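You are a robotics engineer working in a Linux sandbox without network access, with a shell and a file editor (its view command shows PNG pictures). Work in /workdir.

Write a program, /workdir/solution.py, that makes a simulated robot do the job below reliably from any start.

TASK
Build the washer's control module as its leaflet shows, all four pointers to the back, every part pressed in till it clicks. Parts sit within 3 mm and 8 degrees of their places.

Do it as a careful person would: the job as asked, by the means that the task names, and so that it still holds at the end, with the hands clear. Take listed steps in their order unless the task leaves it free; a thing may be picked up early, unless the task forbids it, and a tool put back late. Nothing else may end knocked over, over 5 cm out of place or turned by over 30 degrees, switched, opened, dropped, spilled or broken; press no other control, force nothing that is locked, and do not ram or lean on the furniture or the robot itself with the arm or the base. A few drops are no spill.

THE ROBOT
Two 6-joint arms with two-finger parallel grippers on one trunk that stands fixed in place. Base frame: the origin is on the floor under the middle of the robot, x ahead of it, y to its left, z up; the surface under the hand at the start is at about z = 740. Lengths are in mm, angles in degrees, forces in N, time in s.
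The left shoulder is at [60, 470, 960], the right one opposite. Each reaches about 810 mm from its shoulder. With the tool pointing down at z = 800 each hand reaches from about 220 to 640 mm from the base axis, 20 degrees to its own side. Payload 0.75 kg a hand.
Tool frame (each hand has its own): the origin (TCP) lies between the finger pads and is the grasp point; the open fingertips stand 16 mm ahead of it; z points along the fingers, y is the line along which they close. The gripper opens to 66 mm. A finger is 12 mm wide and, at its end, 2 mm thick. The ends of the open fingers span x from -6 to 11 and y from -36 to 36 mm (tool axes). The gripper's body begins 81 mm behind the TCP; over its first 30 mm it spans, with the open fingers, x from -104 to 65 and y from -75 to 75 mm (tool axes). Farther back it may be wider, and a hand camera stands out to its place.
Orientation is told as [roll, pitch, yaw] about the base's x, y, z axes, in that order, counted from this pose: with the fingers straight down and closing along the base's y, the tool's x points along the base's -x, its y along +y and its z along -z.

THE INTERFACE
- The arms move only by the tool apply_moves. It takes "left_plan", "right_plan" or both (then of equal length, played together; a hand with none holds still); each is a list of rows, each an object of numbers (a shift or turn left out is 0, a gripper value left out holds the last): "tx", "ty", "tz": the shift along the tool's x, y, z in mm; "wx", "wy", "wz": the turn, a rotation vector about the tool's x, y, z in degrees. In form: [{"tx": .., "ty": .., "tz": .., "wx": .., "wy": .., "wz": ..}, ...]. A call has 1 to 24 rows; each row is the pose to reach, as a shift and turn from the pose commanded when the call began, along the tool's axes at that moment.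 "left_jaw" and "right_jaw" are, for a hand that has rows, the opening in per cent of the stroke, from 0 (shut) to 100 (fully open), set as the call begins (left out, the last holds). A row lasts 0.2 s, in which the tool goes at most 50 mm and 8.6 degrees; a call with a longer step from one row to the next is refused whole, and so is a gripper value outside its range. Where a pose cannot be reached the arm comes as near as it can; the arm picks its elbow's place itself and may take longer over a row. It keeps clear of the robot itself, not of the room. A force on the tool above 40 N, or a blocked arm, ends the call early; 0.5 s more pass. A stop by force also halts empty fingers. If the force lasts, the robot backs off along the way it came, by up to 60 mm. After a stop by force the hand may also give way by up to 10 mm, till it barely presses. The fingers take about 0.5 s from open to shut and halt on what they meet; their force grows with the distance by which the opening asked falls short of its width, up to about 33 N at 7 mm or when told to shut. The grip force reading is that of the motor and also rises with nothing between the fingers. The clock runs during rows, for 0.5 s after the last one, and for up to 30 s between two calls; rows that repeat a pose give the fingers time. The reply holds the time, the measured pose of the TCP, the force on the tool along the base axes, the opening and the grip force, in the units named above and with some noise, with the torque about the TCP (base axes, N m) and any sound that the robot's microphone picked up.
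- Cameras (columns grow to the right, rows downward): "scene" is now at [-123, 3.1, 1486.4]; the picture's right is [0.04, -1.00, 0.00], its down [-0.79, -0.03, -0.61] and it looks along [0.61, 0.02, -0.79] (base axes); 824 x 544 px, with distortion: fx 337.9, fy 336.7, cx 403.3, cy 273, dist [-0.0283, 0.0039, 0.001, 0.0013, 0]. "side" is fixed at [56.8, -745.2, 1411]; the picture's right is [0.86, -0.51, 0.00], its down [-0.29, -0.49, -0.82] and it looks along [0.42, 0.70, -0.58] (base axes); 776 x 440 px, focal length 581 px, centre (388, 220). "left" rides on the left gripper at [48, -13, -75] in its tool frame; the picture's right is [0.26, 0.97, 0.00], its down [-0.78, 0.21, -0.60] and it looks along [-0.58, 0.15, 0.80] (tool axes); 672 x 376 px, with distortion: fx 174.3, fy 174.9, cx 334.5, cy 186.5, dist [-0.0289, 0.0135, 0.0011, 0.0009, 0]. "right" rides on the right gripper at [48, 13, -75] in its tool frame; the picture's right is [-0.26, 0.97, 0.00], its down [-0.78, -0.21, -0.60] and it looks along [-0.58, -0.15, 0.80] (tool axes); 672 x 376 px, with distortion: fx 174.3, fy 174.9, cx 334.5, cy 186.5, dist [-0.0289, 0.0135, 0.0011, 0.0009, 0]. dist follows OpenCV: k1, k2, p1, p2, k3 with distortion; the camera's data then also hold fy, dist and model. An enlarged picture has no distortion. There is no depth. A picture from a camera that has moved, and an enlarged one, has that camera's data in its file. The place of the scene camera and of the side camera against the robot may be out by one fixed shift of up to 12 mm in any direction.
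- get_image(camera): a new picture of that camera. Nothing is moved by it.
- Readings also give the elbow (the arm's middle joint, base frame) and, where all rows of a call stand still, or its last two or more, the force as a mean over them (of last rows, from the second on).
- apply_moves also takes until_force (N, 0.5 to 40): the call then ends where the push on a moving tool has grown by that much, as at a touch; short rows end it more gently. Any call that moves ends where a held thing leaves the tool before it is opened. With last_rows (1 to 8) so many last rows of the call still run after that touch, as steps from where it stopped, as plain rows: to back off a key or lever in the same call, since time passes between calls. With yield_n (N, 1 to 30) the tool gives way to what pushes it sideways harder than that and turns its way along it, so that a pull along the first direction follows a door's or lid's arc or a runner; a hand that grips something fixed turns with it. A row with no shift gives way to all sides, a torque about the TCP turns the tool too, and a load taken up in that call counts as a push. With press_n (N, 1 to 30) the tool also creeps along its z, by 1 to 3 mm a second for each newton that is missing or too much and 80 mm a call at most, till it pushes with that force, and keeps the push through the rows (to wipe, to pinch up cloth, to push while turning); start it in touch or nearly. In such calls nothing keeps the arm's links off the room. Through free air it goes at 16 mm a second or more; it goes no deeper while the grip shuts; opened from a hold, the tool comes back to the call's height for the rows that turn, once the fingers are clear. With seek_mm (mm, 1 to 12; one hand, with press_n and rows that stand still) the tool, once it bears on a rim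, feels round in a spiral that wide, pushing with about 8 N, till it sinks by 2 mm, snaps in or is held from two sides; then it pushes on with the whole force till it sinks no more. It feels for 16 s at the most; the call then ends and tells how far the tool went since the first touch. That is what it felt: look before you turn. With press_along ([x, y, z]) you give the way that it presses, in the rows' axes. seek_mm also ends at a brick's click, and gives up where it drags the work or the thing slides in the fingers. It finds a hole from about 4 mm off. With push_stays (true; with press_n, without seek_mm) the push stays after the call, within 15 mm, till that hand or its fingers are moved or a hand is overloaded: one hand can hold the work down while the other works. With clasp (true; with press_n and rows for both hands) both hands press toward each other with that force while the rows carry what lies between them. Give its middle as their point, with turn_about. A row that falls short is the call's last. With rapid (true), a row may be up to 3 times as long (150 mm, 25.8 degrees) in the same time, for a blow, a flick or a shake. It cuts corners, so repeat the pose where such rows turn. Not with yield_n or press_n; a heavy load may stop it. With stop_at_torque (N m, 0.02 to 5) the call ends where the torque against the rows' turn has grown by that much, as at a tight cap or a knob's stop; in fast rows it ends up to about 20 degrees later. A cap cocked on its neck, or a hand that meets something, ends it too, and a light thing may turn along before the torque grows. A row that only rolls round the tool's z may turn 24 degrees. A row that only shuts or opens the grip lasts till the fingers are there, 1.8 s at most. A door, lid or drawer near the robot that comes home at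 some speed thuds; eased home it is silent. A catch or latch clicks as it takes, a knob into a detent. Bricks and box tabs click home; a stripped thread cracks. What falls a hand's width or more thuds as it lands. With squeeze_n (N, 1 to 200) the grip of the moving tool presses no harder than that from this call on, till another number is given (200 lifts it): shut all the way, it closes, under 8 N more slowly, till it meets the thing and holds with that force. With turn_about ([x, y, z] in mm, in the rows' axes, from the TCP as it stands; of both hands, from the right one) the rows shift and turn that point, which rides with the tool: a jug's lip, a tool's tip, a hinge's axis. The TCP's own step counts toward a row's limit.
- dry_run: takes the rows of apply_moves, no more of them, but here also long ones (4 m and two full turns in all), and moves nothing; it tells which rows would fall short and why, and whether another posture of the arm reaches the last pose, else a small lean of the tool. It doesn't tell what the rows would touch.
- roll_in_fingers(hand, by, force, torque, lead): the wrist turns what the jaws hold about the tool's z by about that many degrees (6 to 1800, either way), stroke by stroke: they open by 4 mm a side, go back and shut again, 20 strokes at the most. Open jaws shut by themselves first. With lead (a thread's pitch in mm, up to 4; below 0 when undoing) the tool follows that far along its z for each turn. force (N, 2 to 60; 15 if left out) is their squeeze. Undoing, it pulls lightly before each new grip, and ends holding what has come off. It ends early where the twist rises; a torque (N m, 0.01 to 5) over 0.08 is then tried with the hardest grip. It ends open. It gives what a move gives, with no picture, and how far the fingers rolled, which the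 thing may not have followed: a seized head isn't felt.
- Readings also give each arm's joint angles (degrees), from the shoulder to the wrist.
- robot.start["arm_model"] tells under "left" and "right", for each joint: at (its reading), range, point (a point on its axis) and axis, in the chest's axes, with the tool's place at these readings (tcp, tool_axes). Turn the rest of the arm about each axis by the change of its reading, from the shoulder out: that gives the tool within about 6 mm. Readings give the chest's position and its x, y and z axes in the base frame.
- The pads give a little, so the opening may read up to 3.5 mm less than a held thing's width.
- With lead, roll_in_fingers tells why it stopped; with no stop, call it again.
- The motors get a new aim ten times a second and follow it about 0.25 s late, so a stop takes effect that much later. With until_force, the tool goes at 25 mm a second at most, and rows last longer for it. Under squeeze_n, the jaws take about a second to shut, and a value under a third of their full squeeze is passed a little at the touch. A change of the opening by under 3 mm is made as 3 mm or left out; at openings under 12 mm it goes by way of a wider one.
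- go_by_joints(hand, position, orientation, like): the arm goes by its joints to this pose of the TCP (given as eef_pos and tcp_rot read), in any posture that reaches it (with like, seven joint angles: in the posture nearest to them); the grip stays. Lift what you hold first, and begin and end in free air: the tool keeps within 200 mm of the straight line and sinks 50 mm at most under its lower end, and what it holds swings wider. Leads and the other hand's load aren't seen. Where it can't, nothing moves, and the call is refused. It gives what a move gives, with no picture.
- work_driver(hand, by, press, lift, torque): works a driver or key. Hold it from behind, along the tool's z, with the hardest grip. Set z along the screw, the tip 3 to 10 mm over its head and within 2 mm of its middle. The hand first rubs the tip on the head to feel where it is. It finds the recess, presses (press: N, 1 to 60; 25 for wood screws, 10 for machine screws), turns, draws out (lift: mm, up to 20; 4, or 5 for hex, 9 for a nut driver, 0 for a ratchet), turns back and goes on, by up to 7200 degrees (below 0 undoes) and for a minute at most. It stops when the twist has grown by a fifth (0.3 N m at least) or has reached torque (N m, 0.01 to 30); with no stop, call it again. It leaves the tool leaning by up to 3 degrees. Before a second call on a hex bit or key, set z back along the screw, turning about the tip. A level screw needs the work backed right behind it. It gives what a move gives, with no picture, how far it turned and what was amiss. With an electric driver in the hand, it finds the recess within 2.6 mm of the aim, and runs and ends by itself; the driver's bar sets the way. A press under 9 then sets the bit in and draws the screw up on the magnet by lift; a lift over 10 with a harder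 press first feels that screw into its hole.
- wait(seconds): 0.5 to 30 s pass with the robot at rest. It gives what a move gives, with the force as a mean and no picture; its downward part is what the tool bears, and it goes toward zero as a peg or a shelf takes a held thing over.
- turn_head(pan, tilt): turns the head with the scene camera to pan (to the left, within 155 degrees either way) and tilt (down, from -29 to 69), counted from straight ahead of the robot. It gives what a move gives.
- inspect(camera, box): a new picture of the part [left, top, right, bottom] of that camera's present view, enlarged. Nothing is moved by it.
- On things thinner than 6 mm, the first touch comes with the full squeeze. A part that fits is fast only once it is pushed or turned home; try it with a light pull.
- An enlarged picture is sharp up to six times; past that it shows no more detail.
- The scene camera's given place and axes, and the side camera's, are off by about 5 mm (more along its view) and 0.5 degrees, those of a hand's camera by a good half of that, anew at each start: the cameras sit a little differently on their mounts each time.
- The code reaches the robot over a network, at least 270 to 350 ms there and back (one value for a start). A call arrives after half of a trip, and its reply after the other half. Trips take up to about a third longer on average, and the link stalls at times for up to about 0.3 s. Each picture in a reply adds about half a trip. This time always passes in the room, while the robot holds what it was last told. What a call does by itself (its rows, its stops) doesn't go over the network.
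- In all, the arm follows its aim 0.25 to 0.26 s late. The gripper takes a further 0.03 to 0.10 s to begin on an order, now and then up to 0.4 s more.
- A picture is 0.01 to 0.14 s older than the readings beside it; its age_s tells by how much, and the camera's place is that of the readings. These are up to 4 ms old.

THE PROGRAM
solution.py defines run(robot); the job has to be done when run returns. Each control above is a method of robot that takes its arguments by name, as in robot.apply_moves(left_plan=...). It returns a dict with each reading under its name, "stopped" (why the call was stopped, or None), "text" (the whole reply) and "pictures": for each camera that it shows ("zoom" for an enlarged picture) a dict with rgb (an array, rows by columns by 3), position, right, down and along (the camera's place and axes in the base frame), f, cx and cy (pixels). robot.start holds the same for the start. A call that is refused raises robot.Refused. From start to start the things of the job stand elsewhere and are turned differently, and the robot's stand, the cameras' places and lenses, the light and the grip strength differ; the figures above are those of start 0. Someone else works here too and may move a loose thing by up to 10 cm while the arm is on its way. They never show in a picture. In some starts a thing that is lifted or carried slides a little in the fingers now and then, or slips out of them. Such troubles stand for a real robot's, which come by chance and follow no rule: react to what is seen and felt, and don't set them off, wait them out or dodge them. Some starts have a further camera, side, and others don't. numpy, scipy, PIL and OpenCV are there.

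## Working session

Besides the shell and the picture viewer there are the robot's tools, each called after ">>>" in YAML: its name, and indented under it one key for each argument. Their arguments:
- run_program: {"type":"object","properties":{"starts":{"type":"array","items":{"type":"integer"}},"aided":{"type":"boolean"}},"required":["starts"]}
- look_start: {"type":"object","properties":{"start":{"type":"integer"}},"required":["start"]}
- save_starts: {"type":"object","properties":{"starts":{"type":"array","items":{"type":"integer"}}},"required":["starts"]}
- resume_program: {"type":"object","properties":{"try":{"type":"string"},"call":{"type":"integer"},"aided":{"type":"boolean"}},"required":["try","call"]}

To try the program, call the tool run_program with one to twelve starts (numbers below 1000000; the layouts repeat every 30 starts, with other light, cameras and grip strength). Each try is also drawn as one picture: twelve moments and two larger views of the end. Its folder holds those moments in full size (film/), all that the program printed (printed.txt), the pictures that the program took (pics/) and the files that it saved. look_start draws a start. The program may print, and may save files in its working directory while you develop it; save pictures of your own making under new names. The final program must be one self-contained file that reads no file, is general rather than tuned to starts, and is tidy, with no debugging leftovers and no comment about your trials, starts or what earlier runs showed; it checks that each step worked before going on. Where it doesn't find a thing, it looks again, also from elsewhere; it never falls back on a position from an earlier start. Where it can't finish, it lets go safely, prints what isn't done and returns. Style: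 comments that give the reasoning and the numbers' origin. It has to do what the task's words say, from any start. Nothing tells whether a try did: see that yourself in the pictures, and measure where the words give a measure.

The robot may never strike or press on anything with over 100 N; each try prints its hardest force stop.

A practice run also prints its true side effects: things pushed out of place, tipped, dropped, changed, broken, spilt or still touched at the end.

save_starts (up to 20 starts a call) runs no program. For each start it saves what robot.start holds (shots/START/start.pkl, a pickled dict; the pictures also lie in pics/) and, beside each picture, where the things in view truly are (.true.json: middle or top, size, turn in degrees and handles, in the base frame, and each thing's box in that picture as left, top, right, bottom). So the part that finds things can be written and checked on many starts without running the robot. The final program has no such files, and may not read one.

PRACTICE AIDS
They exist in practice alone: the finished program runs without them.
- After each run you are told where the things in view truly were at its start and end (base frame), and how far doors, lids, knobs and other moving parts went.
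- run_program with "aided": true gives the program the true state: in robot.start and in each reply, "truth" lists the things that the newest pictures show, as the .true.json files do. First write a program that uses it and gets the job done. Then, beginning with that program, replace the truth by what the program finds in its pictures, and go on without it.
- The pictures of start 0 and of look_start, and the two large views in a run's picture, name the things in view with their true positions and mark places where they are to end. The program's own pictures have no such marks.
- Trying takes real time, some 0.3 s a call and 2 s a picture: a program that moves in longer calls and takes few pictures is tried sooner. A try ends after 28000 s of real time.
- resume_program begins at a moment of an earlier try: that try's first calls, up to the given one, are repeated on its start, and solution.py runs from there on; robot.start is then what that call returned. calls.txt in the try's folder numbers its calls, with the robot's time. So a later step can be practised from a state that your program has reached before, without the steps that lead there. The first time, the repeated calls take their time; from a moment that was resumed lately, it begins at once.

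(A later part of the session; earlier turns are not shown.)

```bash
cd /workdir; cat src/j_job.py; cat xdev.py
```

```text
# ---------------------------------------------------------------------------------------------
# The job.
# ---------------------------------------------------------------------------------------------

PLACES = [[(name, "housing", seat[:3, 3]) for name, seat in BOARD_PLACES.items()], *STEPS]
MOST_TROUBLES = 80


def footprint(*poses, margin=0.0):
    """A relief of the ground that the housing covers on its way through some poses."""
    shape, ring = Shape(), rectangle(0, 0, 0, 144 + 2 * margin, 196 + 2 * margin)
    corners = np.vstack([apply(T, ring) for T in poses])
    shape.solid(np.r_[corners, corners + 50 * EZ], None)
    return Relief(0).add(shape, np.eye(4))


class Job:
    def __init__(self, robot):
        self.robot = robot
        self.arms = [Arm(robot, name) for name in ("left", "right")]
        self.bench = self.hands = self.berth = None
        self.head = np.eye(4)  # the scene camera's true pose against its given one
        self.tables, self.troubles = {}, 0

    # Looking

    def find_tray(self):
        """The scene camera's view of the tray, and its pose; the head turns until it shows."""
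        for pan, tilt in ((0, 50), (15, 45), (-15, 45), (0, 60), (0, 38)):
            self.robot.turn_head(pan=pan, tilt=tilt)
            picture = self.robot.get_image(camera="scene")["pictures"]["scene"]
            tray = find_mat(View(picture))
            if tray is None:
                continue
            view = mosaic(self.robot, picture, apply(tray, SURVEYED))
            tray, share, _ = search(view, STAGE, tray, 60, (8, 8, 8, 0.7, 0.7, 2), (), (-1, 0, 1),
                                    (-12, 0, 12))
            if share > 0.6:
                # The tray lies level on the table; what the picture says else is the camera's error.
                level = shift(*tray[:2, 3], TABLE_HEIGHT + MAT_HEIGHT) @ spin(heading(tray[:3, 0]))
                self.picture, self.head = picture, level @ inverse(tray)
                view.T = self.head @ view.T
                return view, level
        raise Trouble("the tray is not to be seen")

    def prepare(self):
        for arm in self.arms:
            arm.jump(park_pose(arm))
        view, tray = self.find_tray()
        self.bench = Bench(tray)
        self.hands = Hands(self.arms, self.bench)
        self.survey(view)
        stage = Shape().add(TRAY, np.eye(4))
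        for carrier in self.bench.carriers.values():
            stage.add(carrier.kind.shape, inverse(tray) @ carrier.T)
        for arm in self.arms:
            arm.limit = self.bench.limit
            if cached_calibration(arm): continue  # DEV
            if not any(calibrate(arm, tray, stage) for _ in range(3)):
                raise Trouble(f"the {arm.name} arm cannot be calibrated")
            cache_calibration(arm)  # DEV
            self.hands.park()

    def survey(self, view=None):
        """Looks over the whole tray, with both arms out of the way."""
        bench, hold = self.bench, self.hands.hold
        if view is None:
            self.hands.park()
            view = mosaic(self.robot, self.picture, apply(bench.tray, SURVEYED))
            view.T = self.head @ view.T
        view.white = white_of([view], bench.tray)
        if hold is not None:
            hold.part.own = hold.T
        bench.review(view, hold and hold.part)
        bench.discover(view)
        self.hands.stale = False
        dev_survey(self, view)  # DEV

    def sweep(self, name):
        """Looks for a missing part with the hands' cameras, behind and between things."""
        bench = self.bench
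        for x, y, arm in itertools.product((110, -60, -190), (60, 280), self.arms):
            found = calibration_pose(arm, bench.tray, self.hands.height, (x, y), 30, 35, 180)
            if not bench.loose(name) and found is not None:
                self.hands.park(arm)
                arm.travel(arm.cleared(found[0], 0), self.hands.height, STROKE)
                view = arm.look(apply(bench.tray, (x, -arm.side * y, 0)), 260)
                bench.discover(view)
                dev_sweep(self, view)  # DEV

    def attempt(self, task, *arguments):
        """Does a task. After any trouble the hands go clear, and None is returned."""
        try:
            if self.hands.stale:
                self.survey()
            return task(*arguments)
        except (Trouble, self.robot.Refused, ArithmeticError, LookupError, ValueError) as trouble:
            self.troubles += 1
            print("TROUBLE", trouble)  # DEV
            if not isinstance(trouble, Trouble): import traceback, sys; traceback.print_exc(file=sys.stdout)  # DEV
            if self.troubles > MOST_TROUBLES:
                raise Trouble(f"too much went wrong, at last: {trouble}") from None
        except (TypeError, AttributeError, NameError, StopIteration) as trouble:  # DEV
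            self.troubles += 4; print("TROUBLE BUG", trouble); import traceback, sys; traceback.print_exc(file=sys.stdout)  # DEV
            if self.troubles > MOST_TROUBLES: raise RuntimeError("bugs")  # DEV
        self.recover()
        self.hands.stale = True
        return None

    def recover(self):
        """Lets go of what is seated or lost, keeps what is still held, and parks both arms."""
        hands, hold = self.hands, self.hands.hold
        if hold is not None:
            hold.arm.relax()
            if hold.lost and hold.part.holder is None:  # it is looked for below where it left
                hold.part.own = sliding(hold.part.T, hold.T) @ hold.part.T
            if hold.lost or hold.part.root.kind.name == "housing":
                hands.hold, hold.arm.load = None, 0.0
                hold.arm.relax(0 if hold.lost else hold.width + 2 * NARROW, 3)
        for arm in self.arms:
            for _ in range(3):
                try:
                    if distance(arm.T, park_pose(arm))[0] > 60:
                        arm.glide(arm.cleared(arm.T, hands.height + 20), step=12, learn=False)
                        hands.park(*set(self.arms) - {arm})
                    break
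                except Trouble as trouble:
                    print("TROUBLE in recovery", trouble)  # DEV
                    arm.jump(shift(0, 0, 60) @ arm.given_pose(arm.read))

    # Moving parts

    def stations(self, kind):
        if kind not in self.tables or distance(self.tables[kind].tray, self.bench.tray)[0] > 2:
            self.tables = dict([*self.tables.items()][-1:])  # they are large
            self.tables[kind] = Stations(kind, self.arms, self.bench)
        return self.tables[kind]

    def carry(self, routes):
        """Makes one move, on the cheapest of some routes. Returns whether there was one to make."""
        hands, planned = self.hands, None
        if hands.hold is None:
            moves = [(move, route) for route in routes for move in [route.best()] if move]
            if not moves:
                return any(self.fetch(route) for route in routes)
            planned, route = min(moves, key=lambda item: item[0].cost)
            dev_plan(self, route, planned)  # DEV
            if not hands.pick(route.part, planned, route.room):
                return True
            hands.lift()
            hands.hold.check()
        hold = hands.hold
        route = next(route for route in routes if route.part is hold.part)
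        move = route.best(hold)
        dev_plan(self, route, move)  # DEV
        if planned and planned.target.holder and not (move and move.target.holder):
            self.bench.shunned.append((hold.arm, planned.target.T @ planned.grasp))
        if move is not None and move.target.holder is not None:
            hands.put_in(move.target, route.room)
        elif move is not None:
            hands.set_down(move.target, route.room)
        else:
            self.put_away(route.room)
        return True

    def put_away(self, room):
        """Gets rid of the held thing: a board goes back on its stand, if it can."""
        hold = self.hands.hold
        T = self.bench.tray @ STAND_PLACES.get(hold.part.kind.name, np.eye(4))
        if hold.part.kind.name in BOARD_PLACES and feasible(hold.arm, hold.grasp, hold.width, T, room):
            self.hands.set_down(Target(T), room)
        else:
            self.hands.drop(room)

    def fetch(self, route):
        """Takes a part that no clean grasp reaches to open ground. Returns whether a hand can try."""
        part = route.part
        if part.kind.name in CARRIERS:
            return False
        grasps = rough_grasps(part)
        move = grasps.cheapest(self.arms, grasps.prices(self.arms, part.T, route.room))
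        print("  FETCH", part.kind.name, move.arm.name, "%.1f" % move.cost, apply(inverse(self.bench.tray), part.middle), "lean %.0f" % angle_between((part.T @ move.grasp)[:3, 2], -EZ), move.width)  # DEV
        if np.isfinite(move.cost) and self.hands.pick(part, move, route.room, rough=True):
            self.hands.lift()
            self.hands.drop(route.room)
        return np.isfinite(move.cost)

    def goals(self, name, on, place):
        holder = self.bench.carriers[on]
        goal = Target(holder.T @ shift(place), holder, shift(place))
        return [goal.turned(turn) for turn in {**KINDS, **CARRIERS}[name].turns]

    def seated(self, name, on, place):
        """The part that is in a place, or None."""
        return next((part for part in [*self.bench.carriers.values(), *self.bench.parts]
                     if part.holder is self.bench.carriers[on]
                     and np.linalg.norm(part.own[:3, 3] - place) < 3), None)

    def clear(self, reserved, *but):
        """Moves the loose parts off some ground. Returns whether it is free."""
        for _ in range(20):
            if self.hands.stale:
                self.survey()
            hold = self.hands.hold
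            parts = [hold.part] if hold else [
                part for part in self.bench.loose() if part not in but
                and reserved.under(apply(part.T, part.kind.probes)).any()]
            if not parts:
                return True
            routes = (Route(self, part, [goal for place in itertools.chain(*PLACES)
                                         if place[0] == part.kind.name
                                         for goal in self.planned_goals(*place)], reserved)
                      for part in parts)
            if not any(self.carry([route]) for route in routes):
                return False
        return False

    def planned_goals(self, name, on, place):
        """The goals of a place, once the housing is at its berth and the boards are in it."""
        carrier = self.berth @ BOARD_PLACES.get(on, np.eye(4))
        return [Target(carrier @ goal.seat) for goal in self.goals(name, on, place)]

    def tool_poses(self):
        """For putting each part in, and for pressing it: the tool's poses, in the housing's axes,
        that have room once the earlier parts are there, and what each costs."""
        housing, found = self.bench.tray, []
        relief = Relief(self.bench.level).add(CARRIERS["housing"].shape, housing)
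        for name, seat in BOARD_PLACES.items():
            relief.add(CARRIERS[name].shape, housing @ seat)
        for name, on, place in itertools.chain(*STEPS):
            kind, seat = KINDS[name], BOARD_PLACES.get(on, np.eye(4)) @ shift(place)
            room = Room(self.bench, relief)
            for grasps in (grasps_of(kind), punches_of(kind)):
                costs = grasps.crowding(housing @ seat, room) + grasps.costs
                free = np.isfinite(costs)
                found.append((seat @ grasps.poses[free], costs[free]))
            relief.add(kind.shape, housing @ seat)
        return found

    def choose_berth(self):
        """Where the housing is best built up: the arms press straight only up to 590 mm out."""
        bench, housing = self.bench, self.bench.carriers["housing"]
        room, needs = Room(bench, bench.ground), self.tool_poses()
        starts = {name: grasps_of(part.kind).prices(self.arms, part.T, room)
                  for name, part in bench.carriers.items()}
        # Sideways it has 40 mm between the nests.
        berths = [bench.tray @ shift(x, y) for x in range(-135, 1, 15) for y in range(-36, 37, 18)]
        options = []
        for T in berths + ([housing.T] if distance(bench.tray, housing.T)[1] < 2 else []):
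            work = sum(min(60, *((arm.strain(T @ poses) + costs).min() for arm in self.arms))
                       for poses, costs in needs)
            swept = footprint(housing.T, T, margin=15)
            blockers = sum(swept.under(apply(part.T, part.kind.probes)).any()
                           for part in bench.loose())
            way = distance(housing.T, T)[0]
            # Nearer than 420 mm, a leaning hand would meet the robot's stand.
            options.append((work / 2 + 1.5 * blockers + way / 50 + 2 * (way > 0)
                            + max(420 - T[0, 3], 0) / 3, T))
        best = (np.inf, housing.T)
        for cost, T in sorted(options, key=lambda option: option[0]):
            for name, part in bench.carriers.items():  # the carriers have to get there, too
                goal, grasps = T @ BOARD_PLACES.get(name, np.eye(4)), grasps_of(part.kind)
                if cost < best[0] and distance(goal, part.T)[0] > 0:
                    cost += (starts[name] + grasps.prices(self.arms, goal, room) + grasps.costs).min()
            best = min(best, (cost, T), key=lambda option: option[0])
        print("berth %.1f" % best[0], motion_of(inverse(bench.tray) @ best[1]))  # DEV
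        return best[1]

    def bring_housing(self):
        """Slides the housing to its berth, by itself or by a board that is fast in it. Returns False
        as long as there is more to do about that."""
        bench, hands, housing = self.bench, self.hands, self.bench.carriers["housing"]
        carriers = [part for part in bench.carriers.values() if part is housing or part.clicked]
        off, turned = distance(housing.T, self.berth)
        # Once the building has begun, it has to have been pushed far to be worth bringing back.
        there = off < 10 and turned < 3 if len(carriers) == 1 else off < 30 and turned < 8
        free = self.clear(footprint(housing.T, margin=3) if there
                          else footprint(housing.T, self.berth, margin=15))
        if there or not free:
            return True
        options, ground = [], Room(bench, bench.ground)
        for part in carriers:
            grasps, room = grasps_of(part.kind), Room(bench, bench.relief(part))
            goal = Target(self.berth @ inverse(housing.T) @ part.T)
            options.append((grasps.cheapest(self.arms, grasps.prices(self.arms, part.T, room)
                                            + grasps.prices(self.arms, goal.T, ground), goal),
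                            part, room))
        move, part, room = min(options, key=lambda option: option[0].cost)
        print("  DRAG", part.kind.name, move.arm.name, "%.1f" % move.cost, off, turned)  # DEV
        if not np.isfinite(move.cost):
            return True
        if hands.pick(part, move, room):
            hold = hands.hold
            for _ in range(2):
                move.arm.glide(shift(0, 0, 0.5) @ move.target.T @ hold.grasp, step=10, learn=False)
                hold.check()
            part.slide_to(hold.T)
            hands.release(ground)
            hands.stale = True
        return False

    def fill(self, name, on, place):
        """Brings a part into its place and presses it home. Returns whether it has clicked."""
        bench, hands = self.bench, self.hands
        for _ in range(14):
            part = self.seated(name, on, place)
            if part is not None and part.clicked:
                return True
            if hands.hold is not None and (part is not None or hands.hold.part.kind.name != name):
                self.clear(Relief(0))
            if part is not None:
                hands.punch(part)
                continue
            if hands.stale and hands.hold is None:
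                self.survey()
            if name in KINDS and not bench.loose(name):
                self.sweep(name)
            parts = [bench.carriers[name]] if name in CARRIERS else bench.loose(name)
            if not self.carry([Route(self, part, self.goals(name, on, place)) for part in parts]):
                print("NO WAY", name, len(parts))  # DEV
                for part in parts:  # its neighbours may be in the hand's way
                    self.clear(footprint(shift(part.middle)), part)
                return False
        return False

    def undone(self, places):
        return [place for place in places if not getattr(self.seated(*place), "clicked", False)]

    def build(self):
        if self.berth is None:  # DEV
            self.berth = self.choose_berth()
        for step in PLACES:
            self.hands.stale = True
            for _ in range(4):
                for place in self.undone(step):
                    for _ in range(4):
                        any(self.attempt(self.bring_housing) for _ in range(5))
                        checkpoint(self, place)  # DEV
                        if self.attempt(self.fill, *place) is not None:
                            break
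                if not self.undone(step):
                    break
                self.hands.stale = True
            else:
                print("STEP FAILED", self.undone(step))  # DEV
                if step is not PLACES[0]: continue  # DEV
                return
import pickle, time, os, re, json, glob
np.set_printoptions(precision=2,suppress=True,linewidth=200)
def save(view,name,**extra):
    cv2.imwrite(name+'.png',view.rgb[...,::-1])
    pickle.dump(dict({k:v for k,v in vars(view).items() if k not in('rgb','image','covers')},**extra),open(name+'.vw','wb'))
T0,LIMIT=time.time(),6000
class Tap:
    """counts calls"""
    def __init__(self,robot,n=0): self.robot=robot; self.n=n; self.start=robot.start; self.Refused=robot.Refused; self.clock=0; self.truth={}; self.latest=[]
    def __getattr__(self,name):
        f=getattr(self.robot,name)
        def call(**k):
            if time.time()-T0>LIMIT: raise RuntimeError('out of real time')
            self.n+=1; r=f(**k); self.clock=r.get('clock',self.clock)
            if r.get('truth'): self.latest=r['truth'] if isinstance(r['truth'],list) else r['truth'].get('things',[])
            h=re.findall(r'heard[^\n]*',r.get('text',''))
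            if h: print('      [%d %s] %s'%(self.n,name,h))
            return r
        return call
def start_number():
    m=re.search(r'start(\d+)',os.getcwd()); return int(m.group(1)) if m else -1
DEV=dict(job=None,shots=True)
def shot(view,label,*things):
    if not DEV['shots']: return
    im=None
    for shape,T in things: im=draw(view,shape,T,view.covers,im)
    n=DEV['job'].robot.n
    cv2.imwrite('s%04d_%s.jpg'%(n,label.replace(' ','_')),view.rgb[...,::-1] if im is None else im)
    print('      shot',n)
NM={'nylon clip':'clip','jumper plug':'jumper','plug-in fuse':'fuse','display module':'display','cycle dial':'dial','option knob':'knob'}
def true_tray():
    if 'tray' not in DEV:
        try:
            T=[t for f in glob.glob('/workdir/shots/%d/pics/*.true.json'%(start_number()%30)) for t in json.load(open(f))['things']]
            mb=[t for t in T if t['name'].startswith('main')][0]['centre']; DEV['tray']=np.array([mb[0]-36,mb[1]-230,751.])
        except Exception: DEV['tray']=None
    return DEV['tray']
def truth_of(hands,kind,T):
    L=[t for t in DEV['job'].robot.latest if NM.get(t['name'],t['name'])==kind.name]
    if not L or true_tray() is None: return ''
    c=apply(inverse(hands.bench.tray)@T,(0,0,(kind.height-kind.pins)/2))+true_tray()
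    t=min(L,key=lambda t:np.linalg.norm(t['centre']-c))
    return 'TRUTH err %s tilt %.0f/%d'%((c-t['centre']).round(1),angle_between(T[:3,2],EZ),t['tilt'])+(' yaw %.0f/%d'%(heading(T[:3,0]),wrap(t['yaw']+90)) if kind.round else '')
def cache_file(arm): return '/workdir/cache/n%d_%s.pkl'%(start_number(),arm.name)
def cached_calibration(arm):
    if not os.path.exists(cache_file(arm)): return False
    tray,arm.offsets,arm.mount,base,arm.learnt,arm.white=pickle.load(open(cache_file(arm),'rb'))
    arm.base=DEV['job'].bench.tray@inverse(tray)@base; return True
def cache_calibration(arm):
    pickle.dump((DEV['job'].bench.tray,arm.offsets,arm.mount,arm.base,arm.learnt,arm.white),open(cache_file(arm),'wb'))
    print('calibrated',arm.name,arm.offsets,motion_of(arm.mount),arm.learnt.ravel())
def dev_survey(job,view):
    b=job.bench; n=job.robot.n
    im=None
    for shape,T in b.things(b.stand): im=draw(view,shape,T,(),im)
    cv2.imwrite('s%04d_survey.jpg'%n,im)
    dev_save(view,'survey',state=bench_state(b))
    print('SURVEY',n,'missing',dict(b.missing()))
    for p in b.loose():
        t=truth_of(job.hands,p.kind,p.T); m=re.match(r'TRUTH err \[(.*)\] tilt (\d+)/(\d+)',t)
        if p.worth<.6 or m and (np.linalg.norm([float(x) for x in m.group(1).split()])>2.5 or abs(int(m.group(2))-int(m.group(3)))>8): print('   doubtful',p.kind.name,'%.2f'%p.worth,apply(inverse(b.tray),p.middle).round(0),t)
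def dev_sweep(job,view):
    b=job.bench; im=None
    for shape,T in b.things(b.stand): im=draw(view,shape,T,(),im)
    cv2.imwrite('s%04d_sweep.jpg'%job.robot.n,im); print('SWEEP',job.robot.n,'missing',dict(b.missing())); dev_save(view,'sweep',state=bench_state(b))
def bench_state(b): return dict(tray=b.tray,parts=[(p.kind.name,p.own,p.worth,None if p.holder is None else p.holder.kind.name,p.clicked) for p in [*b.carriers.values(),*b.parts]])
def dev_save(view,label,**extra):
    if not DEV['shots']: return
    d={k:v for k,v in vars(view).items() if k not in('rgb','image','covers')}
    pickle.dump(dict(d,jpg=cv2.imencode('.jpg',view.rgb[...,::-1],[cv2.IMWRITE_JPEG_QUALITY,95,cv2.IMWRITE_JPEG_SAMPLING_FACTOR,cv2.IMWRITE_JPEG_SAMPLING_FACTOR_444])[1],truth=DEV['job'].robot.latest,**extra),open('v%04d_%s.pkl'%(DEV['job'].robot.n,label),'wb'))
def dev_hold(hold,view,found):
    kind=hold.part.kind; hands=DEV['job'].hands; expected=view.tool@inverse(hold.expected); w=hold.others; T=found.T
    print("    hold%s %.2f %s w %.0f lead %.0f open %.1f"%(' SLID' if hold.slid else '',found.share,motion_of(inverse(expected)@T).round(1),w[0].support,max(w[2]),hold.arm.opening),truth_of(hands,kind,T),truth_of(hands,kind,expected) if hold.slid else '')
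    dev_save(view,'hold',kind=kind.name,expected=expected,found=T,slid=T,tray=hands.bench.tray)
    if hold.slid or found.share<.7: shot(view,'hold',(kind.shape,T))
def dev_plan(job,route,move):
    if move is None: print('  PLAN none for',route.part.kind.name); return
    t=move.target; G=move.grasp; tray=inverse(job.bench.tray)
    print('  PLAN[%d %.0fs]'%(job.robot.n,job.robot.clock),'held' if job.hands.hold else 'pick',route.part.kind.name,move.arm.name,'%.1f'%move.cost,'at',apply(tray,route.part.middle).round(0),'lean %.0f>%.0f'%(angle_between((route.part.T@G)[:3,2],-EZ),angle_between((t.T@G)[:3,2],-EZ)),'close','XYZ'[np.abs(G[:3,1]).argmax()],'tip',apply(G,TIP).round(1),'->','mat' if t.holder is None else t.holder.kind.name,apply(tray,t.T[:3,3]).round(0))
ARMKEYS='offsets mount base learnt white aim read opening load limit clicks camera picture shoulder side name force'.split()
def checkpoint(job,place):
    print('PLACE[%d %.0fs cpu %.0f real %.0f]'%(job.robot.n,job.robot.clock,time.process_time(),time.time()-T0),place[0],tuple(float(x) for x in place[2]))
    if job.hands.hold is not None or not DEV['shots']: return
    b=job.bench; allp=[*b.carriers.values(),*b.parts]
    st=dict(n=job.robot.n,arms=[{k:getattr(a,k) for k in ARMKEYS} for a in job.arms],tray=b.tray,head=job.head,picture=job.picture,berth=job.berth,
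        parts=[(p.kind.name,p.own,p.worth,None if p.holder is None else p.holder.kind.name,p.clicked) for p in allp])
    for d in [st['picture']]+[a['picture'] for a in st['arms']]: pass
    def slim(p): return dict(p,rgb=np.broadcast_to(np.uint8(0),p['rgb'].shape).shape)
    st['picture']=slim(st['picture'])
    for a in st['arms']: a['picture']=slim(a['picture'])
    pickle.dump(st,open('ck%04d.pkl'%job.robot.n,'wb'))
def restore(robot,f):
    st=pickle.load(open(f,'rb')); job=Job.__new__(Job); job.robot=robot; robot.n=st['n']; job.tables,job.troubles={},0
    def fat(p): return dict(p,rgb=np.zeros(p['rgb'],np.uint8))
    job.arms=[]
    for d in st['arms']:
        a=Arm.__new__(Arm); vars(a).update(d); a.robot=robot; a.picture=fat(d['picture']); job.arms.append(a)
    job.head,job.picture,job.berth=st['head'],fat(st['picture']),st['berth']
    b=job.bench=Bench(st['tray']); job.hands=Hands(job.arms,b); b.limit=job.arms[0].limit
    for name,own,worth,holder,clicked in st['parts']:
        p=b.carriers[name] if name in CARRIERS else Part(KINDS[name],own,worth)
        p.own,p.clicked,p.holder=own,clicked,holder and b.carriers[holder]
        if name in KINDS: b.parts.append(p)
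    return job
def run(robot):
    import contextlib, traceback
    robot=Tap(robot)
    with open('log.txt','w',buffering=1) as f, contextlib.redirect_stdout(f):
        try:
            if robot.start.get('clock',0)>1:
                job=DEV['job']=restore(robot,open('/workdir/resume_%d.txt'%start_number()).read().strip())
                for place in job.undone(list(itertools.chain(*PLACES)))[:1]: checkpoint(job,place); job.attempt(job.fill,*place)
            else:
                job=DEV['job']=Job(robot); job.prepare()
            job.build(); job.recover(); job.survey()
        except Exception: traceback.print_exc(file=f)
    job=DEV['job']; left=job.undone(list(itertools.chain(*PLACES)))
    print('calls',robot.n,'troubles',job.troubles,'cpu %.0f'%time.process_time(),'undone',[p[0] for p in left])
```

```bash
cd /workdir; cat src/g_parts.py
```

```text
# ---------------------------------------------------------------------------------------------
# The relief of all that stands on the table.
# ---------------------------------------------------------------------------------------------

class Relief:
    """Heights in cells of 1 mm. The hand comes down from above, so they tell all it can meet."""

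    ORIGIN, SIZE = np.array([200, -640]), (720, 1280)

    def __init__(self, z):
        self.z = np.full(self.SIZE, z, np.float32)  # a level, or another relief's heights

    def add(self, shape, T):
        for corners, planes, _ in shape.solids:
            corners, normals = apply(T, corners), planes[:, :3] @ T[:3, :3].T
            low = np.floor(corners[:, :2].min(0) - self.ORIGIN).astype(int).clip(0, self.SIZE)
            high = np.ceil(corners[:, :2].max(0) - self.ORIGIN + 1).astype(int).clip(0, self.SIZE)
            x = np.arange(low[0], high[0])[:, None] + self.ORIGIN[0] - T[0, 3]
            y = np.arange(low[1], high[1])[None, :] + self.ORIGIN[1] - T[1, 3]
            top, bottom = corners[:, 2].max(), corners[:, 2].min()
            for (nx, ny, nz), offset in zip(normals, planes[:, 3]):
                # Upright faces count as very steep; 0.3 mm more keeps thin pins from dropping out.
                z = T[2, 3] - (nx * x + ny * y + offset - 0.3 * (1 - abs(nz))) \
                    / (nz if abs(nz) > 1e-3 else 1e-3)
                top, bottom = (top, np.maximum(bottom, z)) if nz < -1e-3 \
                    else (np.minimum(top, z), bottom)
            window = self.z[low[0]:high[0], low[1]:high[1]]
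            np.maximum(window, np.where(top >= bottom, top, 0), out=window, casting="unsafe")
        return self

    def grown(self, margin):
        disc = cv2.getStructuringElement(cv2.MORPH_ELLIPSE, (2 * margin + 1,) * 2)
        return Relief(cv2.dilate(self.z, disc))

    def under(self, points):
        i = np.rint(points[..., 0] - self.ORIGIN[0]).astype(int).clip(0, self.SIZE[0] - 1)
        j = np.rint(points[..., 1] - self.ORIGIN[1]).astype(int).clip(0, self.SIZE[1] - 1)
        return self.z[i, j]

    def gap(self, points):
        """How far a set of points, or each of several sets, could sink."""
        return (points[..., 2] - self.under(points)).min(-1)


# ---------------------------------------------------------------------------------------------
# Finding loose parts: by colour, then by silhouette, then by edges.
# ---------------------------------------------------------------------------------------------

# Colours against white, measured in pictures: the mean and the spread of log(red / green),
# log(blue / green) and log(brightness). The table's wood throws a warm light on what lies on it, so
# black and cream have a second entry for the sides of such parts.
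COLOURS = (("mat", (-0.22, 0.12, -0.4), (0.05, 0.04, 0.4)),
           ("wood", (0.16, -0.26, -0.25), (0.05, 0.06, 0.35)),
           ("shadow", (0.21, -0.33, -0.9), (0.06, 0.07, 0.35)),
           ("black", (-0.03, 0.05, -1.55), (0.13, 0.12, 0.33)),
           ("black", (0.13, -0.14, -1.35), (0.08, 0.06, 0.27)),
           ("blue", (-0.56, 0.57, -0.5), (0.15, 0.10, 0.45)),
           ("red", (0.85, -0.06, -0.55), (0.22, 0.08, 0.55)),
           ("orange", (0.46, -0.68, -0.3), (0.08, 0.16, 0.5)),
           ("yellow", (0.11, -0.77, -0.25), (0.06, 0.18, 0.4)),
           ("green", (-0.66, -0.45, -0.6), (0.16, 0.14, 0.45)),
           ("cream", (0.015, -0.12, -0.25), (0.03, 0.04, 0.45)),
           ("cream", (0.06, -0.165, -0.5), (0.035, 0.035, 0.2)),
           ("white", (-0.015, 0.015, -0.1), (0.035, 0.03, 0.3)),
           ("brass", (0.02, -0.33, -1.1), (0.12, 0.16, 0.4)))
MAT_COLOUR = np.array([0.505, 0.635, 0.725])  # the steadiest measure of a camera's white
NAMES = list(dict.fromkeys(colour[0] for colour in COLOURS)) + ["grey"]
FLOOR, HIDDEN = 100, 101  # more values of a backdrop than the colours' numbers
GRAIN = 0.6               # mm to a pixel while silhouettes are compared


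def colour_shares(rgb, white):
    """For each colour, how likely each pixel has it."""
    level = np.log(rgb.astype(np.float32) / np.float32(white) + 0.04)
    features = (level[..., 0] - level[..., 1], level[..., 2] - level[..., 1], level.max(-1))
    odds = collections.defaultdict(float)
    for name, means, spreads in COLOURS:
        square = sum(((f - m) / s) ** 2 for f, m, s in zip(features, means, spreads))
        odds[name] += (1 + square / 8) ** -5.5 / float(np.prod(spreads))  # a bell with wide skirts
    total = sum(odds.values()) + 0.3
    return {name: odd / total for name, odd in odds.items()}


def white_of(views, tray):
    """How white looks to a camera, from the mat in its pictures."""
    grid = apply(tray, [(x, y, 0) for x in range(-200, 90, 8) for y in range(-340, 340, 8)])
    seen = []
    for view in views:
        uv = view.project(grid)
        seen.append(view.colours(uv[view.inside(uv) & (apply(inverse(view.T), grid)[:, 2] > 0)]))
    rgb = np.vstack(seen)[:, 0]
    return np.median(rgb[(rgb[:, 2] > 1.15 * rgb[:, 0]) & (rgb[:, 1] > 60)], 0) / MAT_COLOUR


def backdrop(view, things):
    """The depths and the colours' numbers that the known things, as (shape, pose), would show."""
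    depth = np.full((view.height, view.width), 1e5, np.float32)
    labels = np.full(depth.shape, FLOOR, np.uint8)
    for shape, T in things:
        view.cast(shape, T, depth, labels, lambda c: FLOOR if c == "mat" else NAMES.index(c))
    for shape, T, _ in view.covers:
        view.cast(shape, T, depth, labels, lambda c: HIDDEN)
    labels[view.rgb.max(2) == 0] = HIDDEN  # outside the picture
    return depth, labels


def near_mask(mask, reach):
    return cv2.dilate(mask.astype(np.uint8), np.ones((2 * reach + 1,) * 2, np.uint8)) > 0


class Spot:
    """The surroundings of a point in one view, ready to be compared with poses of a part."""

    def __init__(self, view, point, things, size=76.0):
        self.view = view.facing(point, size, GRAIN)
        self.close = np.linalg.norm(point - view.T[:3, 3]) / view.f < 0.3  # mm to a pixel
        self.sharp = view.facing(point, size, 0.2 if self.close else 0.3)
        self.shares = colour_shares(self.view.rgb, view.white)
        self.depth, self.behind = backdrop(self.view, things)
        self.maps = {}

    def evidence(self, kind):
        """One layer for each of the kind's colours: from 1 where it shows to -1 where it does not.

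        It is near 0 where something else may stand before the part, or would look the same."""
        if kind.name not in self.maps:
            shares, layers = self.shares, []
            hidden = near_mask(self.behind == HIDDEN, 2)
            floor = shares["mat"] + shares["wood"]
            against = np.where(near_mask(self.behind != FLOOR, 1), 0.3, 0.4 + 0.6 * floor)
            for colour in kind.colours:
                p = shares[colour]
                if colour == "brass":  # pins are thin and take on their surroundings' colour
                    p = np.maximum(p, 0.6 * (1 - floor - shares[kind.colour]).clip(0))
                elif colour == kind.colour:  # across print and highlights
                    p = cv2.morphologyEx(p, cv2.MORPH_CLOSE, np.ones((5, 5), np.uint8))
                    if self.close:  # a whole face may glare, or lie in the hand's shadow
                        p = np.maximum(p, 0.55 * (1 - floor - shares["shadow"]) * (self.behind == FLOOR))
                same = near_mask(self.behind == NAMES.index(colour), 2)
                layer = np.where(hidden, 0, np.where(same, 0.5 * (p - 0.5).clip(None, 0),
                                                     p - (1 - p) * against))
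                # Pins and marks are small but tell which way the part lies: they count more. What
                # the body earns where they are is theirs too, so that they are not a loss.
                layers.append(1.5 * layer + layers[0].clip(0) if layers else layer)
            self.maps[kind.name] = np.dstack(layers).astype(np.float32)
        return self.maps[kind.name]

    def gain(self, kind, T):
        """The area, in square mm, that a pose explains less that which speaks against it."""
        image = np.zeros(self.behind.shape, np.uint8)
        self.view.cast(kind.shape, T, self.depth + 0.5, image, lambda c: 1 + kind.colours.index(c))
        evidence = self.evidence(kind)
        around = near_mask(image, 5) & ~near_mask(image, 2)  # the colour should end with the part
        return GRAIN ** 2 * (sum(evidence[image == k + 1, k].sum() for k in range(len(kind.colours)))
                             - 0.6 * evidence[around, 0].clip(0).sum())

    def shown(self, kind, T):
        """The share of a pose's silhouette that nothing known hides."""
        images = np.zeros((2, *self.behind.shape), np.uint8)
        for image, depth in zip(images, (self.depth + 0.5, np.full_like(self.depth, 1e5))):
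            self.view.cast(kind.shape, T, depth, image, lambda c: 1)
        return images[0, self.behind != HIDDEN].sum() / max(images[1].sum(), 1)

    def slide(self, kind, T, reach):
        """Slides a rough drawing of a pose across the picture: the best gain, its middle's ray."""
        image = np.zeros(self.behind.shape, np.uint8)
        height = apply(inverse(T), self.view.T[:3, 3])[2]
        for corners, _, colour in sorted(kind.shape.solids,  # they are stacked along Z
                                         key=lambda solid: -abs(height - solid[0][:, 2].mean())):
            self.view.paint(image, apply(T, corners), 1 + kind.colours.index(colour))
        u, v, width, height = cv2.boundingRect(image)
        if not width:
            return -np.inf, None
        left, top = max(u - reach, 0), max(v - reach, 0)
        drawing = image[v:v + height, u:u + width, None] == 1 + np.arange(len(kind.colours))
        gains = cv2.matchTemplate(
            self.evidence(kind)[top:v + height + reach, left:u + width + reach],
            drawing.astype(np.float32), cv2.TM_CCORR)
        _, gain, _, (du, dv) = cv2.minMaxLoc(gains)
        middle = self.view.project(apply(T, kind.middle)) + (left + du - u, top + dv - v)
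        return gain * GRAIN ** 2, self.view.rays(middle)


def any_turns(count):
    """Evenly spread orientations, by the super-Fibonacci spiral."""
    s = np.arange(count) + 0.5
    r, a, b = np.sqrt(s / count), 2 * np.pi * s / np.sqrt(2), 2 * np.pi * s / 1.533751168755
    rest = np.sqrt(1 - r ** 2)
    turns = Rotation.from_quat(np.c_[r * np.sin(a), r * np.cos(a), rest * np.sin(b),
                                     rest * np.cos(b)]).as_matrix()
    return turns


def landings(kind, R, eye, ray, relief):
    """The poses, with the part's middle on a ray, in which it just touches what is below."""
    turned = pose(R) @ shift(-kind.middle)
    heights = np.arange(TABLE_HEIGHT + 75, TABLE_HEIGHT, -0.5)
    middles = eye + ray * ((heights - eye[2]) / min(ray[2], -0.1))[:, None]
    gaps = relief.gap(apply(turned, kind.probes) + middles[:, None])
    touching = np.flatnonzero((gaps[:-1] > 0) & (gaps[1:] <= 0))
    return [shift(middles[k] - EZ * max(gaps[k + 1], -0.5) * (gaps[k] < 1) + ray * 0.3) @ turned
            for k in touching]


def judge(kind, T, spots, spread, covers):
    """Fits a pose by its edges. Returns its worth (square mm explained, on average) and the pose."""
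    views = [spot.sharp for spot in spots]
    T, share, _ = fit(views, kind.shape, T, spread, covers, (7, 4, 2.5) if spots[0].close else (5, 3, 2))
    if not spots[0].close:
        return np.mean([spot.gain(kind, T) for spot in spots]) + 0.7 * kind.area * (share - 0.7), T
    # From close by, edges are surer than colours; a part shows about 4 * sqrt(area) mm of them. But
    # they are sharper than a camera's pose is known, so each view may place the part by itself.
    worth = 0.0
    for spot, view in zip(spots, views):
        free = fit([view], kind.shape, T, (2, 2, 2, 3, 3, 3), covers, (4, 2.5, 1.5))[0]
        worth += 0.55 * spot.gain(kind, free) \
            + 0.11 * np.sqrt(kind.area) * sum(support(view, kind, free, covers))
    return worth / len(spots), T


def spread_for(T, across, up, tilt, yaw):
    """A covariance that is given in the base's axes, in those of a pose."""
    carry = np.kron(np.eye(2), T[:3, :3].T)
    return carry @ np.diag(np.array([across, across, up, tilt, tilt, yaw]) ** 2) @ carry.T


def rest_turns(kind, rests):
    """The orientations of a kind on some of its rests, at all yaws that differ."""
    return [about(2, yaw) @ rest[:3, :3] for k, rest in enumerate(rests)
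            for yaw in np.arange(0, 180 if abs(rest[2, 2]) > 0.99 and not kind.round else 360,
                                 12.0 if k == 0 or not kind.round else 45.0)]


def best_pose(kind, spots, point, relief, covers, turns=None, most=10, reach=16):
    """Looks for a part near a point: resting in one of some orientations, or else leaning anyhow."""
    spot, eye, anyhow = spots[0], spots[0].view.T[:3, 3], turns is None
    if anyhow:
        turns = [R for R in any_turns(500 if kind.round else 1400) if kind.round or R[2, 0] > 0]
    slid = [(*spot.slide(kind, pose(R, point) @ shift(-kind.middle), int(reach / GRAIN)), R)
            for R in turns]
    slid.sort(key=lambda item: -item[0])
    found, tried = [], []
    for gain, ray, R in slid[:60]:
        if len(tried) == most or gain < max(0.7 * slid[0][0], 0.1 * kind.area):
            break
        if any(np.trace(R.T @ other) > 2.87 for other in tried):  # within 20 degrees
            continue
        tried.append(R)
        for T in landings(kind, R, eye, ray, relief):
            if anyhow:
                found.append(judge(kind, T, spots, spread_for(T, 3, 1.5, 12, 12), covers))
                continue
            lowest = apply(T, kind.probes)[:, 2].min()
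            if relief.under(apply(T, kind.middle)) > lowest - 1.5:
                worth, T = judge(kind, T, spots, spread_for(T, 2.5, 0.3, 0.7, 8), covers)
                # What is rare has to explain more: lying on top of something, tilted or upside
                # down, or a knob that doesn't stand.
                rarity = 0.07 * (lowest > TABLE_HEIGHT + MAT_HEIGHT + 3) \
                    + (0.12 * (R[2, 2] < 0.9) if kind.round
                       else 0.04 * (R[2, 2] < -0.9 or 0.3 < R[2, 2] < 0.9))
                found.append((worth - rarity * kind.area, T))
    return max(found, key=lambda item: item[0], default=(-np.inf, None))


# ---------------------------------------------------------------------------------------------
# The bench: where everything is believed to be.
# ---------------------------------------------------------------------------------------------

LEAFLET_X = 165.0  # the leaflet leans back from a foot that is 50 mm or more behind the mat
NEEDED = collections.Counter(name for name, _, _ in itertools.chain(*STEPS))


def sliding(A, B):
    """The level motion that gives pose A the place and the yaw of pose B."""
    return shift(*B[:2, 3]) @ spin(heading(B[:3, 0]) - heading(A[:3, 0])) @ shift(*-A[:2, 3])


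class Part:
    def __init__(self, kind, T, worth=1.0):
        self.kind, self.worth = kind, worth  # worth: about 1 for a part in plain sight
        self.holder, self.own = None, T      # what it has been put into, and its pose on that
        self.clicked, self.punches = False, 0

    @property
    def T(self):
        return self.own if self.holder is None else self.holder.T @ self.own

    @property
    def middle(self):
        return apply(self.T, self.kind.middle)

    @property
    def root(self):
        return self if self.holder is None else self.holder.root

    def slide_to(self, T):
        """Takes over the place and the yaw of a pose, with all that it is built into."""
        self.root.own = sliding(self.T, T) @ self.root.own

    def alike(self, T):
        """Of a pose and its half turn, if that is as good, the one nearer to the present pose."""
        if self.kind.pins and (self.T[:3, :2] * T[:3, :2]).sum() < 0:
            return T @ spin(180)
        return T


class Bench:
    def __init__(self, tray):
        self.level, self.limit = tray[2, 3], tray[0, 3] + LEAFLET_X
        self.stand = Part(Kind("tray", TRAY, [((0, 0, 0), (0, 0, 0))], 0.0), tray)
        self.ground = Relief(self.level - MAT_HEIGHT).add(TRAY, tray)
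        self.carriers = {name: Part(kind, tray @ STAND_PLACES[name])
                         for name, kind in CARRIERS.items()}
        self.parts = []
        self.shunned = []  # the (arm, tool pose) at which something has gone wrong
        self.mirages = []  # the (kind, point) of parts that a close look did not find

    @property
    def tray(self):
        return self.stand.T

    def things(self, *without):
        """All that is known, as (shape, pose), but for some parts or carriers."""
        return [(part.kind.shape, part.T) for part in
                [self.stand, *self.carriers.values(), *self.parts] if part not in without]

    def relief(self, *without):
        relief = Relief(self.ground.z)
        for shape, T in self.things(self.stand, *without):
            relief.add(shape, T)
        return relief

    def clearance(self, points, relief=None, above=1.0):
        """How far points are from all that stands on the mat, and from the mat's edge."""
        z = (relief or self.ground).z - self.level
        free = ((z < above) & (z > -3)).astype(np.uint8)
        return Relief(cv2.distanceTransform(free, cv2.DIST_L2, 5)).under(points)

    def covers(self, view, point, *without, reach=45.0):
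        """The solids that may stand between a camera and what is near a point."""
        sight, shape = unit(view.T[:3, 3] - point), Shape()
        for thing, T in self.things(*without):
            for solid in thing.solids:
                corners = apply(T, solid[0]) - point
                radius = np.linalg.norm(np.ptp(corners, axis=0)) / 2
                middle = corners.mean(0)
                if np.linalg.norm(middle - sight * max(middle @ sight, 0)) < radius + reach:
                    single = Shape()
                    single.solids = [solid]
                    shape.add(single, T)
        return [(shape, np.eye(4), 0.0)]

    def identify(self, kinds, views, point, *without, guess=None, relief=None):
        """The part, of one of some kinds, that best explains what views show near a point."""
        things, relief = self.things(*without), relief or self.relief(*without)
        spots = [Spot(view, point, things) for view in views]
        covers = self.covers(views[0], point, *without)
        found = []
        for kind in kinds:
            for rests, most in ((kind.rests, 6), (kind.tilts, 2)):
                found.append((*best_pose(kind, spots, point, relief, covers,
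                                         rest_turns(kind, rests), most), kind))
            for top, _ in NESTS if kind.pins else ():
                T = self.tray @ shift(top)
                if np.linalg.norm(T[:2, 3] - point[:2]) < 25:
                    found.append((*judge(kind, T, spots, (1.5, 2, 0.5, 2, 2, 8), covers), kind))
        if guess is not None:
            kind, T = guess.kind, guess.T
            worth, T = judge(kind, T, spots, spread_for(T, 1.5, 0.5, 2, 4), covers)
            found.append((worth + 0.04 * kind.area, T, kind))
        worth, T, kind = max(found, key=lambda item: item[0])
        if 0.05 * kind.area < worth < 0.85 * kind.area:
            for kind in kinds:  # leaning on something is rare: it has to explain clearly more
                worth, T = best_pose(kind, spots, point, relief, covers)
                found.append((worth - (0.16 if kind.round else 0.09) * kind.area, T, kind))
        worth, T, kind = max(found, key=lambda item: item[0])
        for turned in (T @ turn for turn in kind.lookalikes if T is not None):
            if relief.gap(apply(turned, kind.probes)) > -4:
                worth, turned = judge(kind, turned, spots, spread_for(turned, 1.5, 1, 4, 4), covers)
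                found.append((worth - 0.05 * kind.area, turned, kind))
        worth, T, kind = max(found, key=lambda item: item[0])
        return Part(kind, T, worth / kind.area)

    def loose(self, name=None):
        return [part for part in self.parts if part.holder is None and name in (None, part.kind.name)]

    def missing(self):
        return NEEDED - collections.Counter(part.kind.name for part in self.parts)

    def patches(self, view, colours):
        """Patches of some colours that nothing known explains, largest first: (colour, point)."""
        gap = np.linalg.norm(view.T[:3, 3] - view.on_level(
            np.array([view.width, view.height]) / 2, self.level))
        small = view.scaled(min(gap / view.f / 0.9, 1))  # about 0.9 mm to a pixel
        shares, behind = colour_shares(small.rgb, view.white), backdrop(small, self.things())[1]
        found = []
        for colour in colours:
            mask = (shares[colour] > 0.5) & ~near_mask(behind == NAMES.index(colour), 3) \
                & ~near_mask(behind == HIDDEN, 4)
            if colour == "black":  # shadows lie along and under things
                mask &= (shares[colour] > 0.75) & ~near_mask(behind != FLOOR, 3)
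            mask = cv2.morphologyEx(mask.astype(np.uint8), cv2.MORPH_OPEN, np.ones((4, 4), np.uint8))
            count, _, stats, middles = cv2.connectedComponentsWithStats(mask)
            for area, uv in zip(stats[1:, cv2.CC_STAT_AREA], middles[1:]):
                point = small.on_level(uv, self.level + 8)
                x, y, _ = apply(inverse(self.tray), point)
                if 25 < area < 6000 and -262 < x < 230 and abs(y) < 480 \
                        and self.ground.under(point) < self.level + 25:
                    found.append((area, colour, point))
        return [item[1:] for item in sorted(found, key=lambda item: -item[0])]

    def built(self, holder, *without):
        """A carrier's shape with all that has been put into it, and those parts."""
        shape, parts = Shape().add(holder.kind.shape, np.eye(4)), []
        for part in [*self.carriers.values(), *self.parts]:
            if part.holder is holder and part not in without:
                inner, more = self.built(part, *without)
                shape.add(inner, part.own, 0.5)
                parts += [part, *more]
        return shape, parts

    def review(self, view, held=None):
        """Follows the tray and the carriers to where a view shows them, and forgets the loose
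        parts that are not where they were."""
        self.follow_tray(view)
        for carrier in self.carriers.values():
            if carrier.holder is None and carrier is not held:
                self.follow(carrier, view)
        for part in self.loose():
            if part is not held:
                spot = Spot(view, part.middle, self.things(part))
                worth, _ = judge(part.kind, part.T, [spot], spread_for(part.T, 1.5, 0.5, 1.5, 4),
                                 self.covers(view, part.middle, part))
                shown = spot.shown(part.kind, part.T)
                if shown > 0.35 and worth < (0.5 * shown - 0.25) * part.kind.area:
                    print("forgets", part.kind.name, worth / part.kind.area, shown)  # DEV
                    self.parts.remove(part)

    def follow_tray(self, view):
        """The tray is loose too, and what lies on it goes along."""
        covers = [(shape, T, 1.0) for shape, T in self.things(self.stand)]
        T, share, _ = refit([view], TRAY, self.tray, (5, 5, 0.2, 0.05, 0.05, 1), covers, 0.8)
        if share < 0.7:
            T, share, _ = search(view, TRAY, self.tray, 150, (8, 8, 0.2, 0.05, 0.05, 2), covers)
        off, turned = distance(T, self.tray)
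        print("follows tray %.2f" % share, motion_of(inverse(self.tray) @ T))  # DEV
        if share > 0.6 and (off > 0.8 or turned > 0.15):
            change = sliding(self.tray, T)
            for part in [*self.carriers.values(), *self.parts]:
                if part.holder is None and self.ground.under(part.middle) > self.level - 1:
                    part.own = change @ part.own
            self.stand.own = change @ self.tray
            self.ground = Relief(self.level - MAT_HEIGHT).add(TRAY, self.tray)

    def follow(self, carrier, view):
        shape = self.built(carrier)[0]
        T, share, _ = refit([view], shape, carrier.T, (3, 3, 0.5, 0.4, 0.4, 2), enough=0.8)
        print("follows %s %.2f" % (carrier.kind.name, share), motion_of(inverse(carrier.T) @ T))  # DEV
        if share > 0.75:
            carrier.slide_to(T)
            return
        # Someone has moved it, or it has fallen: it may lie on the mat, or lean on something.
        found, low = [(T, share)], self.level - shape.corners[:, 2].min()
        for z in (low, low + 10) if carrier.kind.entry else (low,):
            guesses = [shift(*carrier.T[:2, 3], z) @ spin(turn) for turn in range(-180, 180, 4)]
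            for _, guess in slide(view.scaled(0.4), shape, guesses, 150, stride=2)[:4]:
                guess = shift(view.on_level(view.project(guess[:3, 3]), z)) \
                    @ spin(heading(guess[:3, 0]))
                found.append(refit([view], shape, guess, (5, 5, 0.7, 1, 1, 4), enough=0.8)[:2])
                T, share, _ = refit([view], shape, guess, (5, 5, 4, 5, 8, 4), enough=0.8)
                found.append((T, share - 0.05))
        T, share = max(found, key=lambda item: item[1])
        print("   search %.2f" % share, motion_of(inverse(carrier.T) @ T))  # DEV
        if share > found[0][1] + 0.03 and share > 0.62:
            carrier.own = T
        elif found[0][1] > 0.62:
            carrier.slide_to(found[0][0])

    def discover(self, view):
        """Adds the missing parts that a view shows."""
        for _ in range(3):  # parts that touch make one patch: each round takes one of them
            missing, relief = self.missing(), self.relief()
            kinds = [KINDS[name] for name in missing]
            found = [self.identify([kind for kind in kinds if kind.colour == colour], [view], point,
                                   relief=relief)
                     for colour, point in self.patches(view, {kind.colour for kind in kinds})]
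            count = len(self.parts)
            for part in sorted(found, key=lambda part: -part.worth * part.kind.area ** 0.3):
                if self.credible(part) and self.missing()[part.kind.name] and all(
                        np.linalg.norm(np.cross(other.middle - part.middle,
                                                unit(part.middle - view.T[:3, 3]))) > 10
                        for other in self.parts):
                    self.parts.append(part)
            if count == len(self.parts) or not self.missing():
                return

    def credible(self, part):
        """Whether a sighting is worth a close look. Shadows and the wood's grain can pass for black
        and cream; for the bright colours a glimpse will do, unless it has misled before."""
        if part.worth < 0.22:
            return False
        misled = any(kind is part.kind and np.linalg.norm(point - part.middle) < 15
                     for kind, point in self.mirages)
        return part.worth > (0.55 if misled else 0.36 * (part.kind.colour in ("black", "cream", "white")))
```

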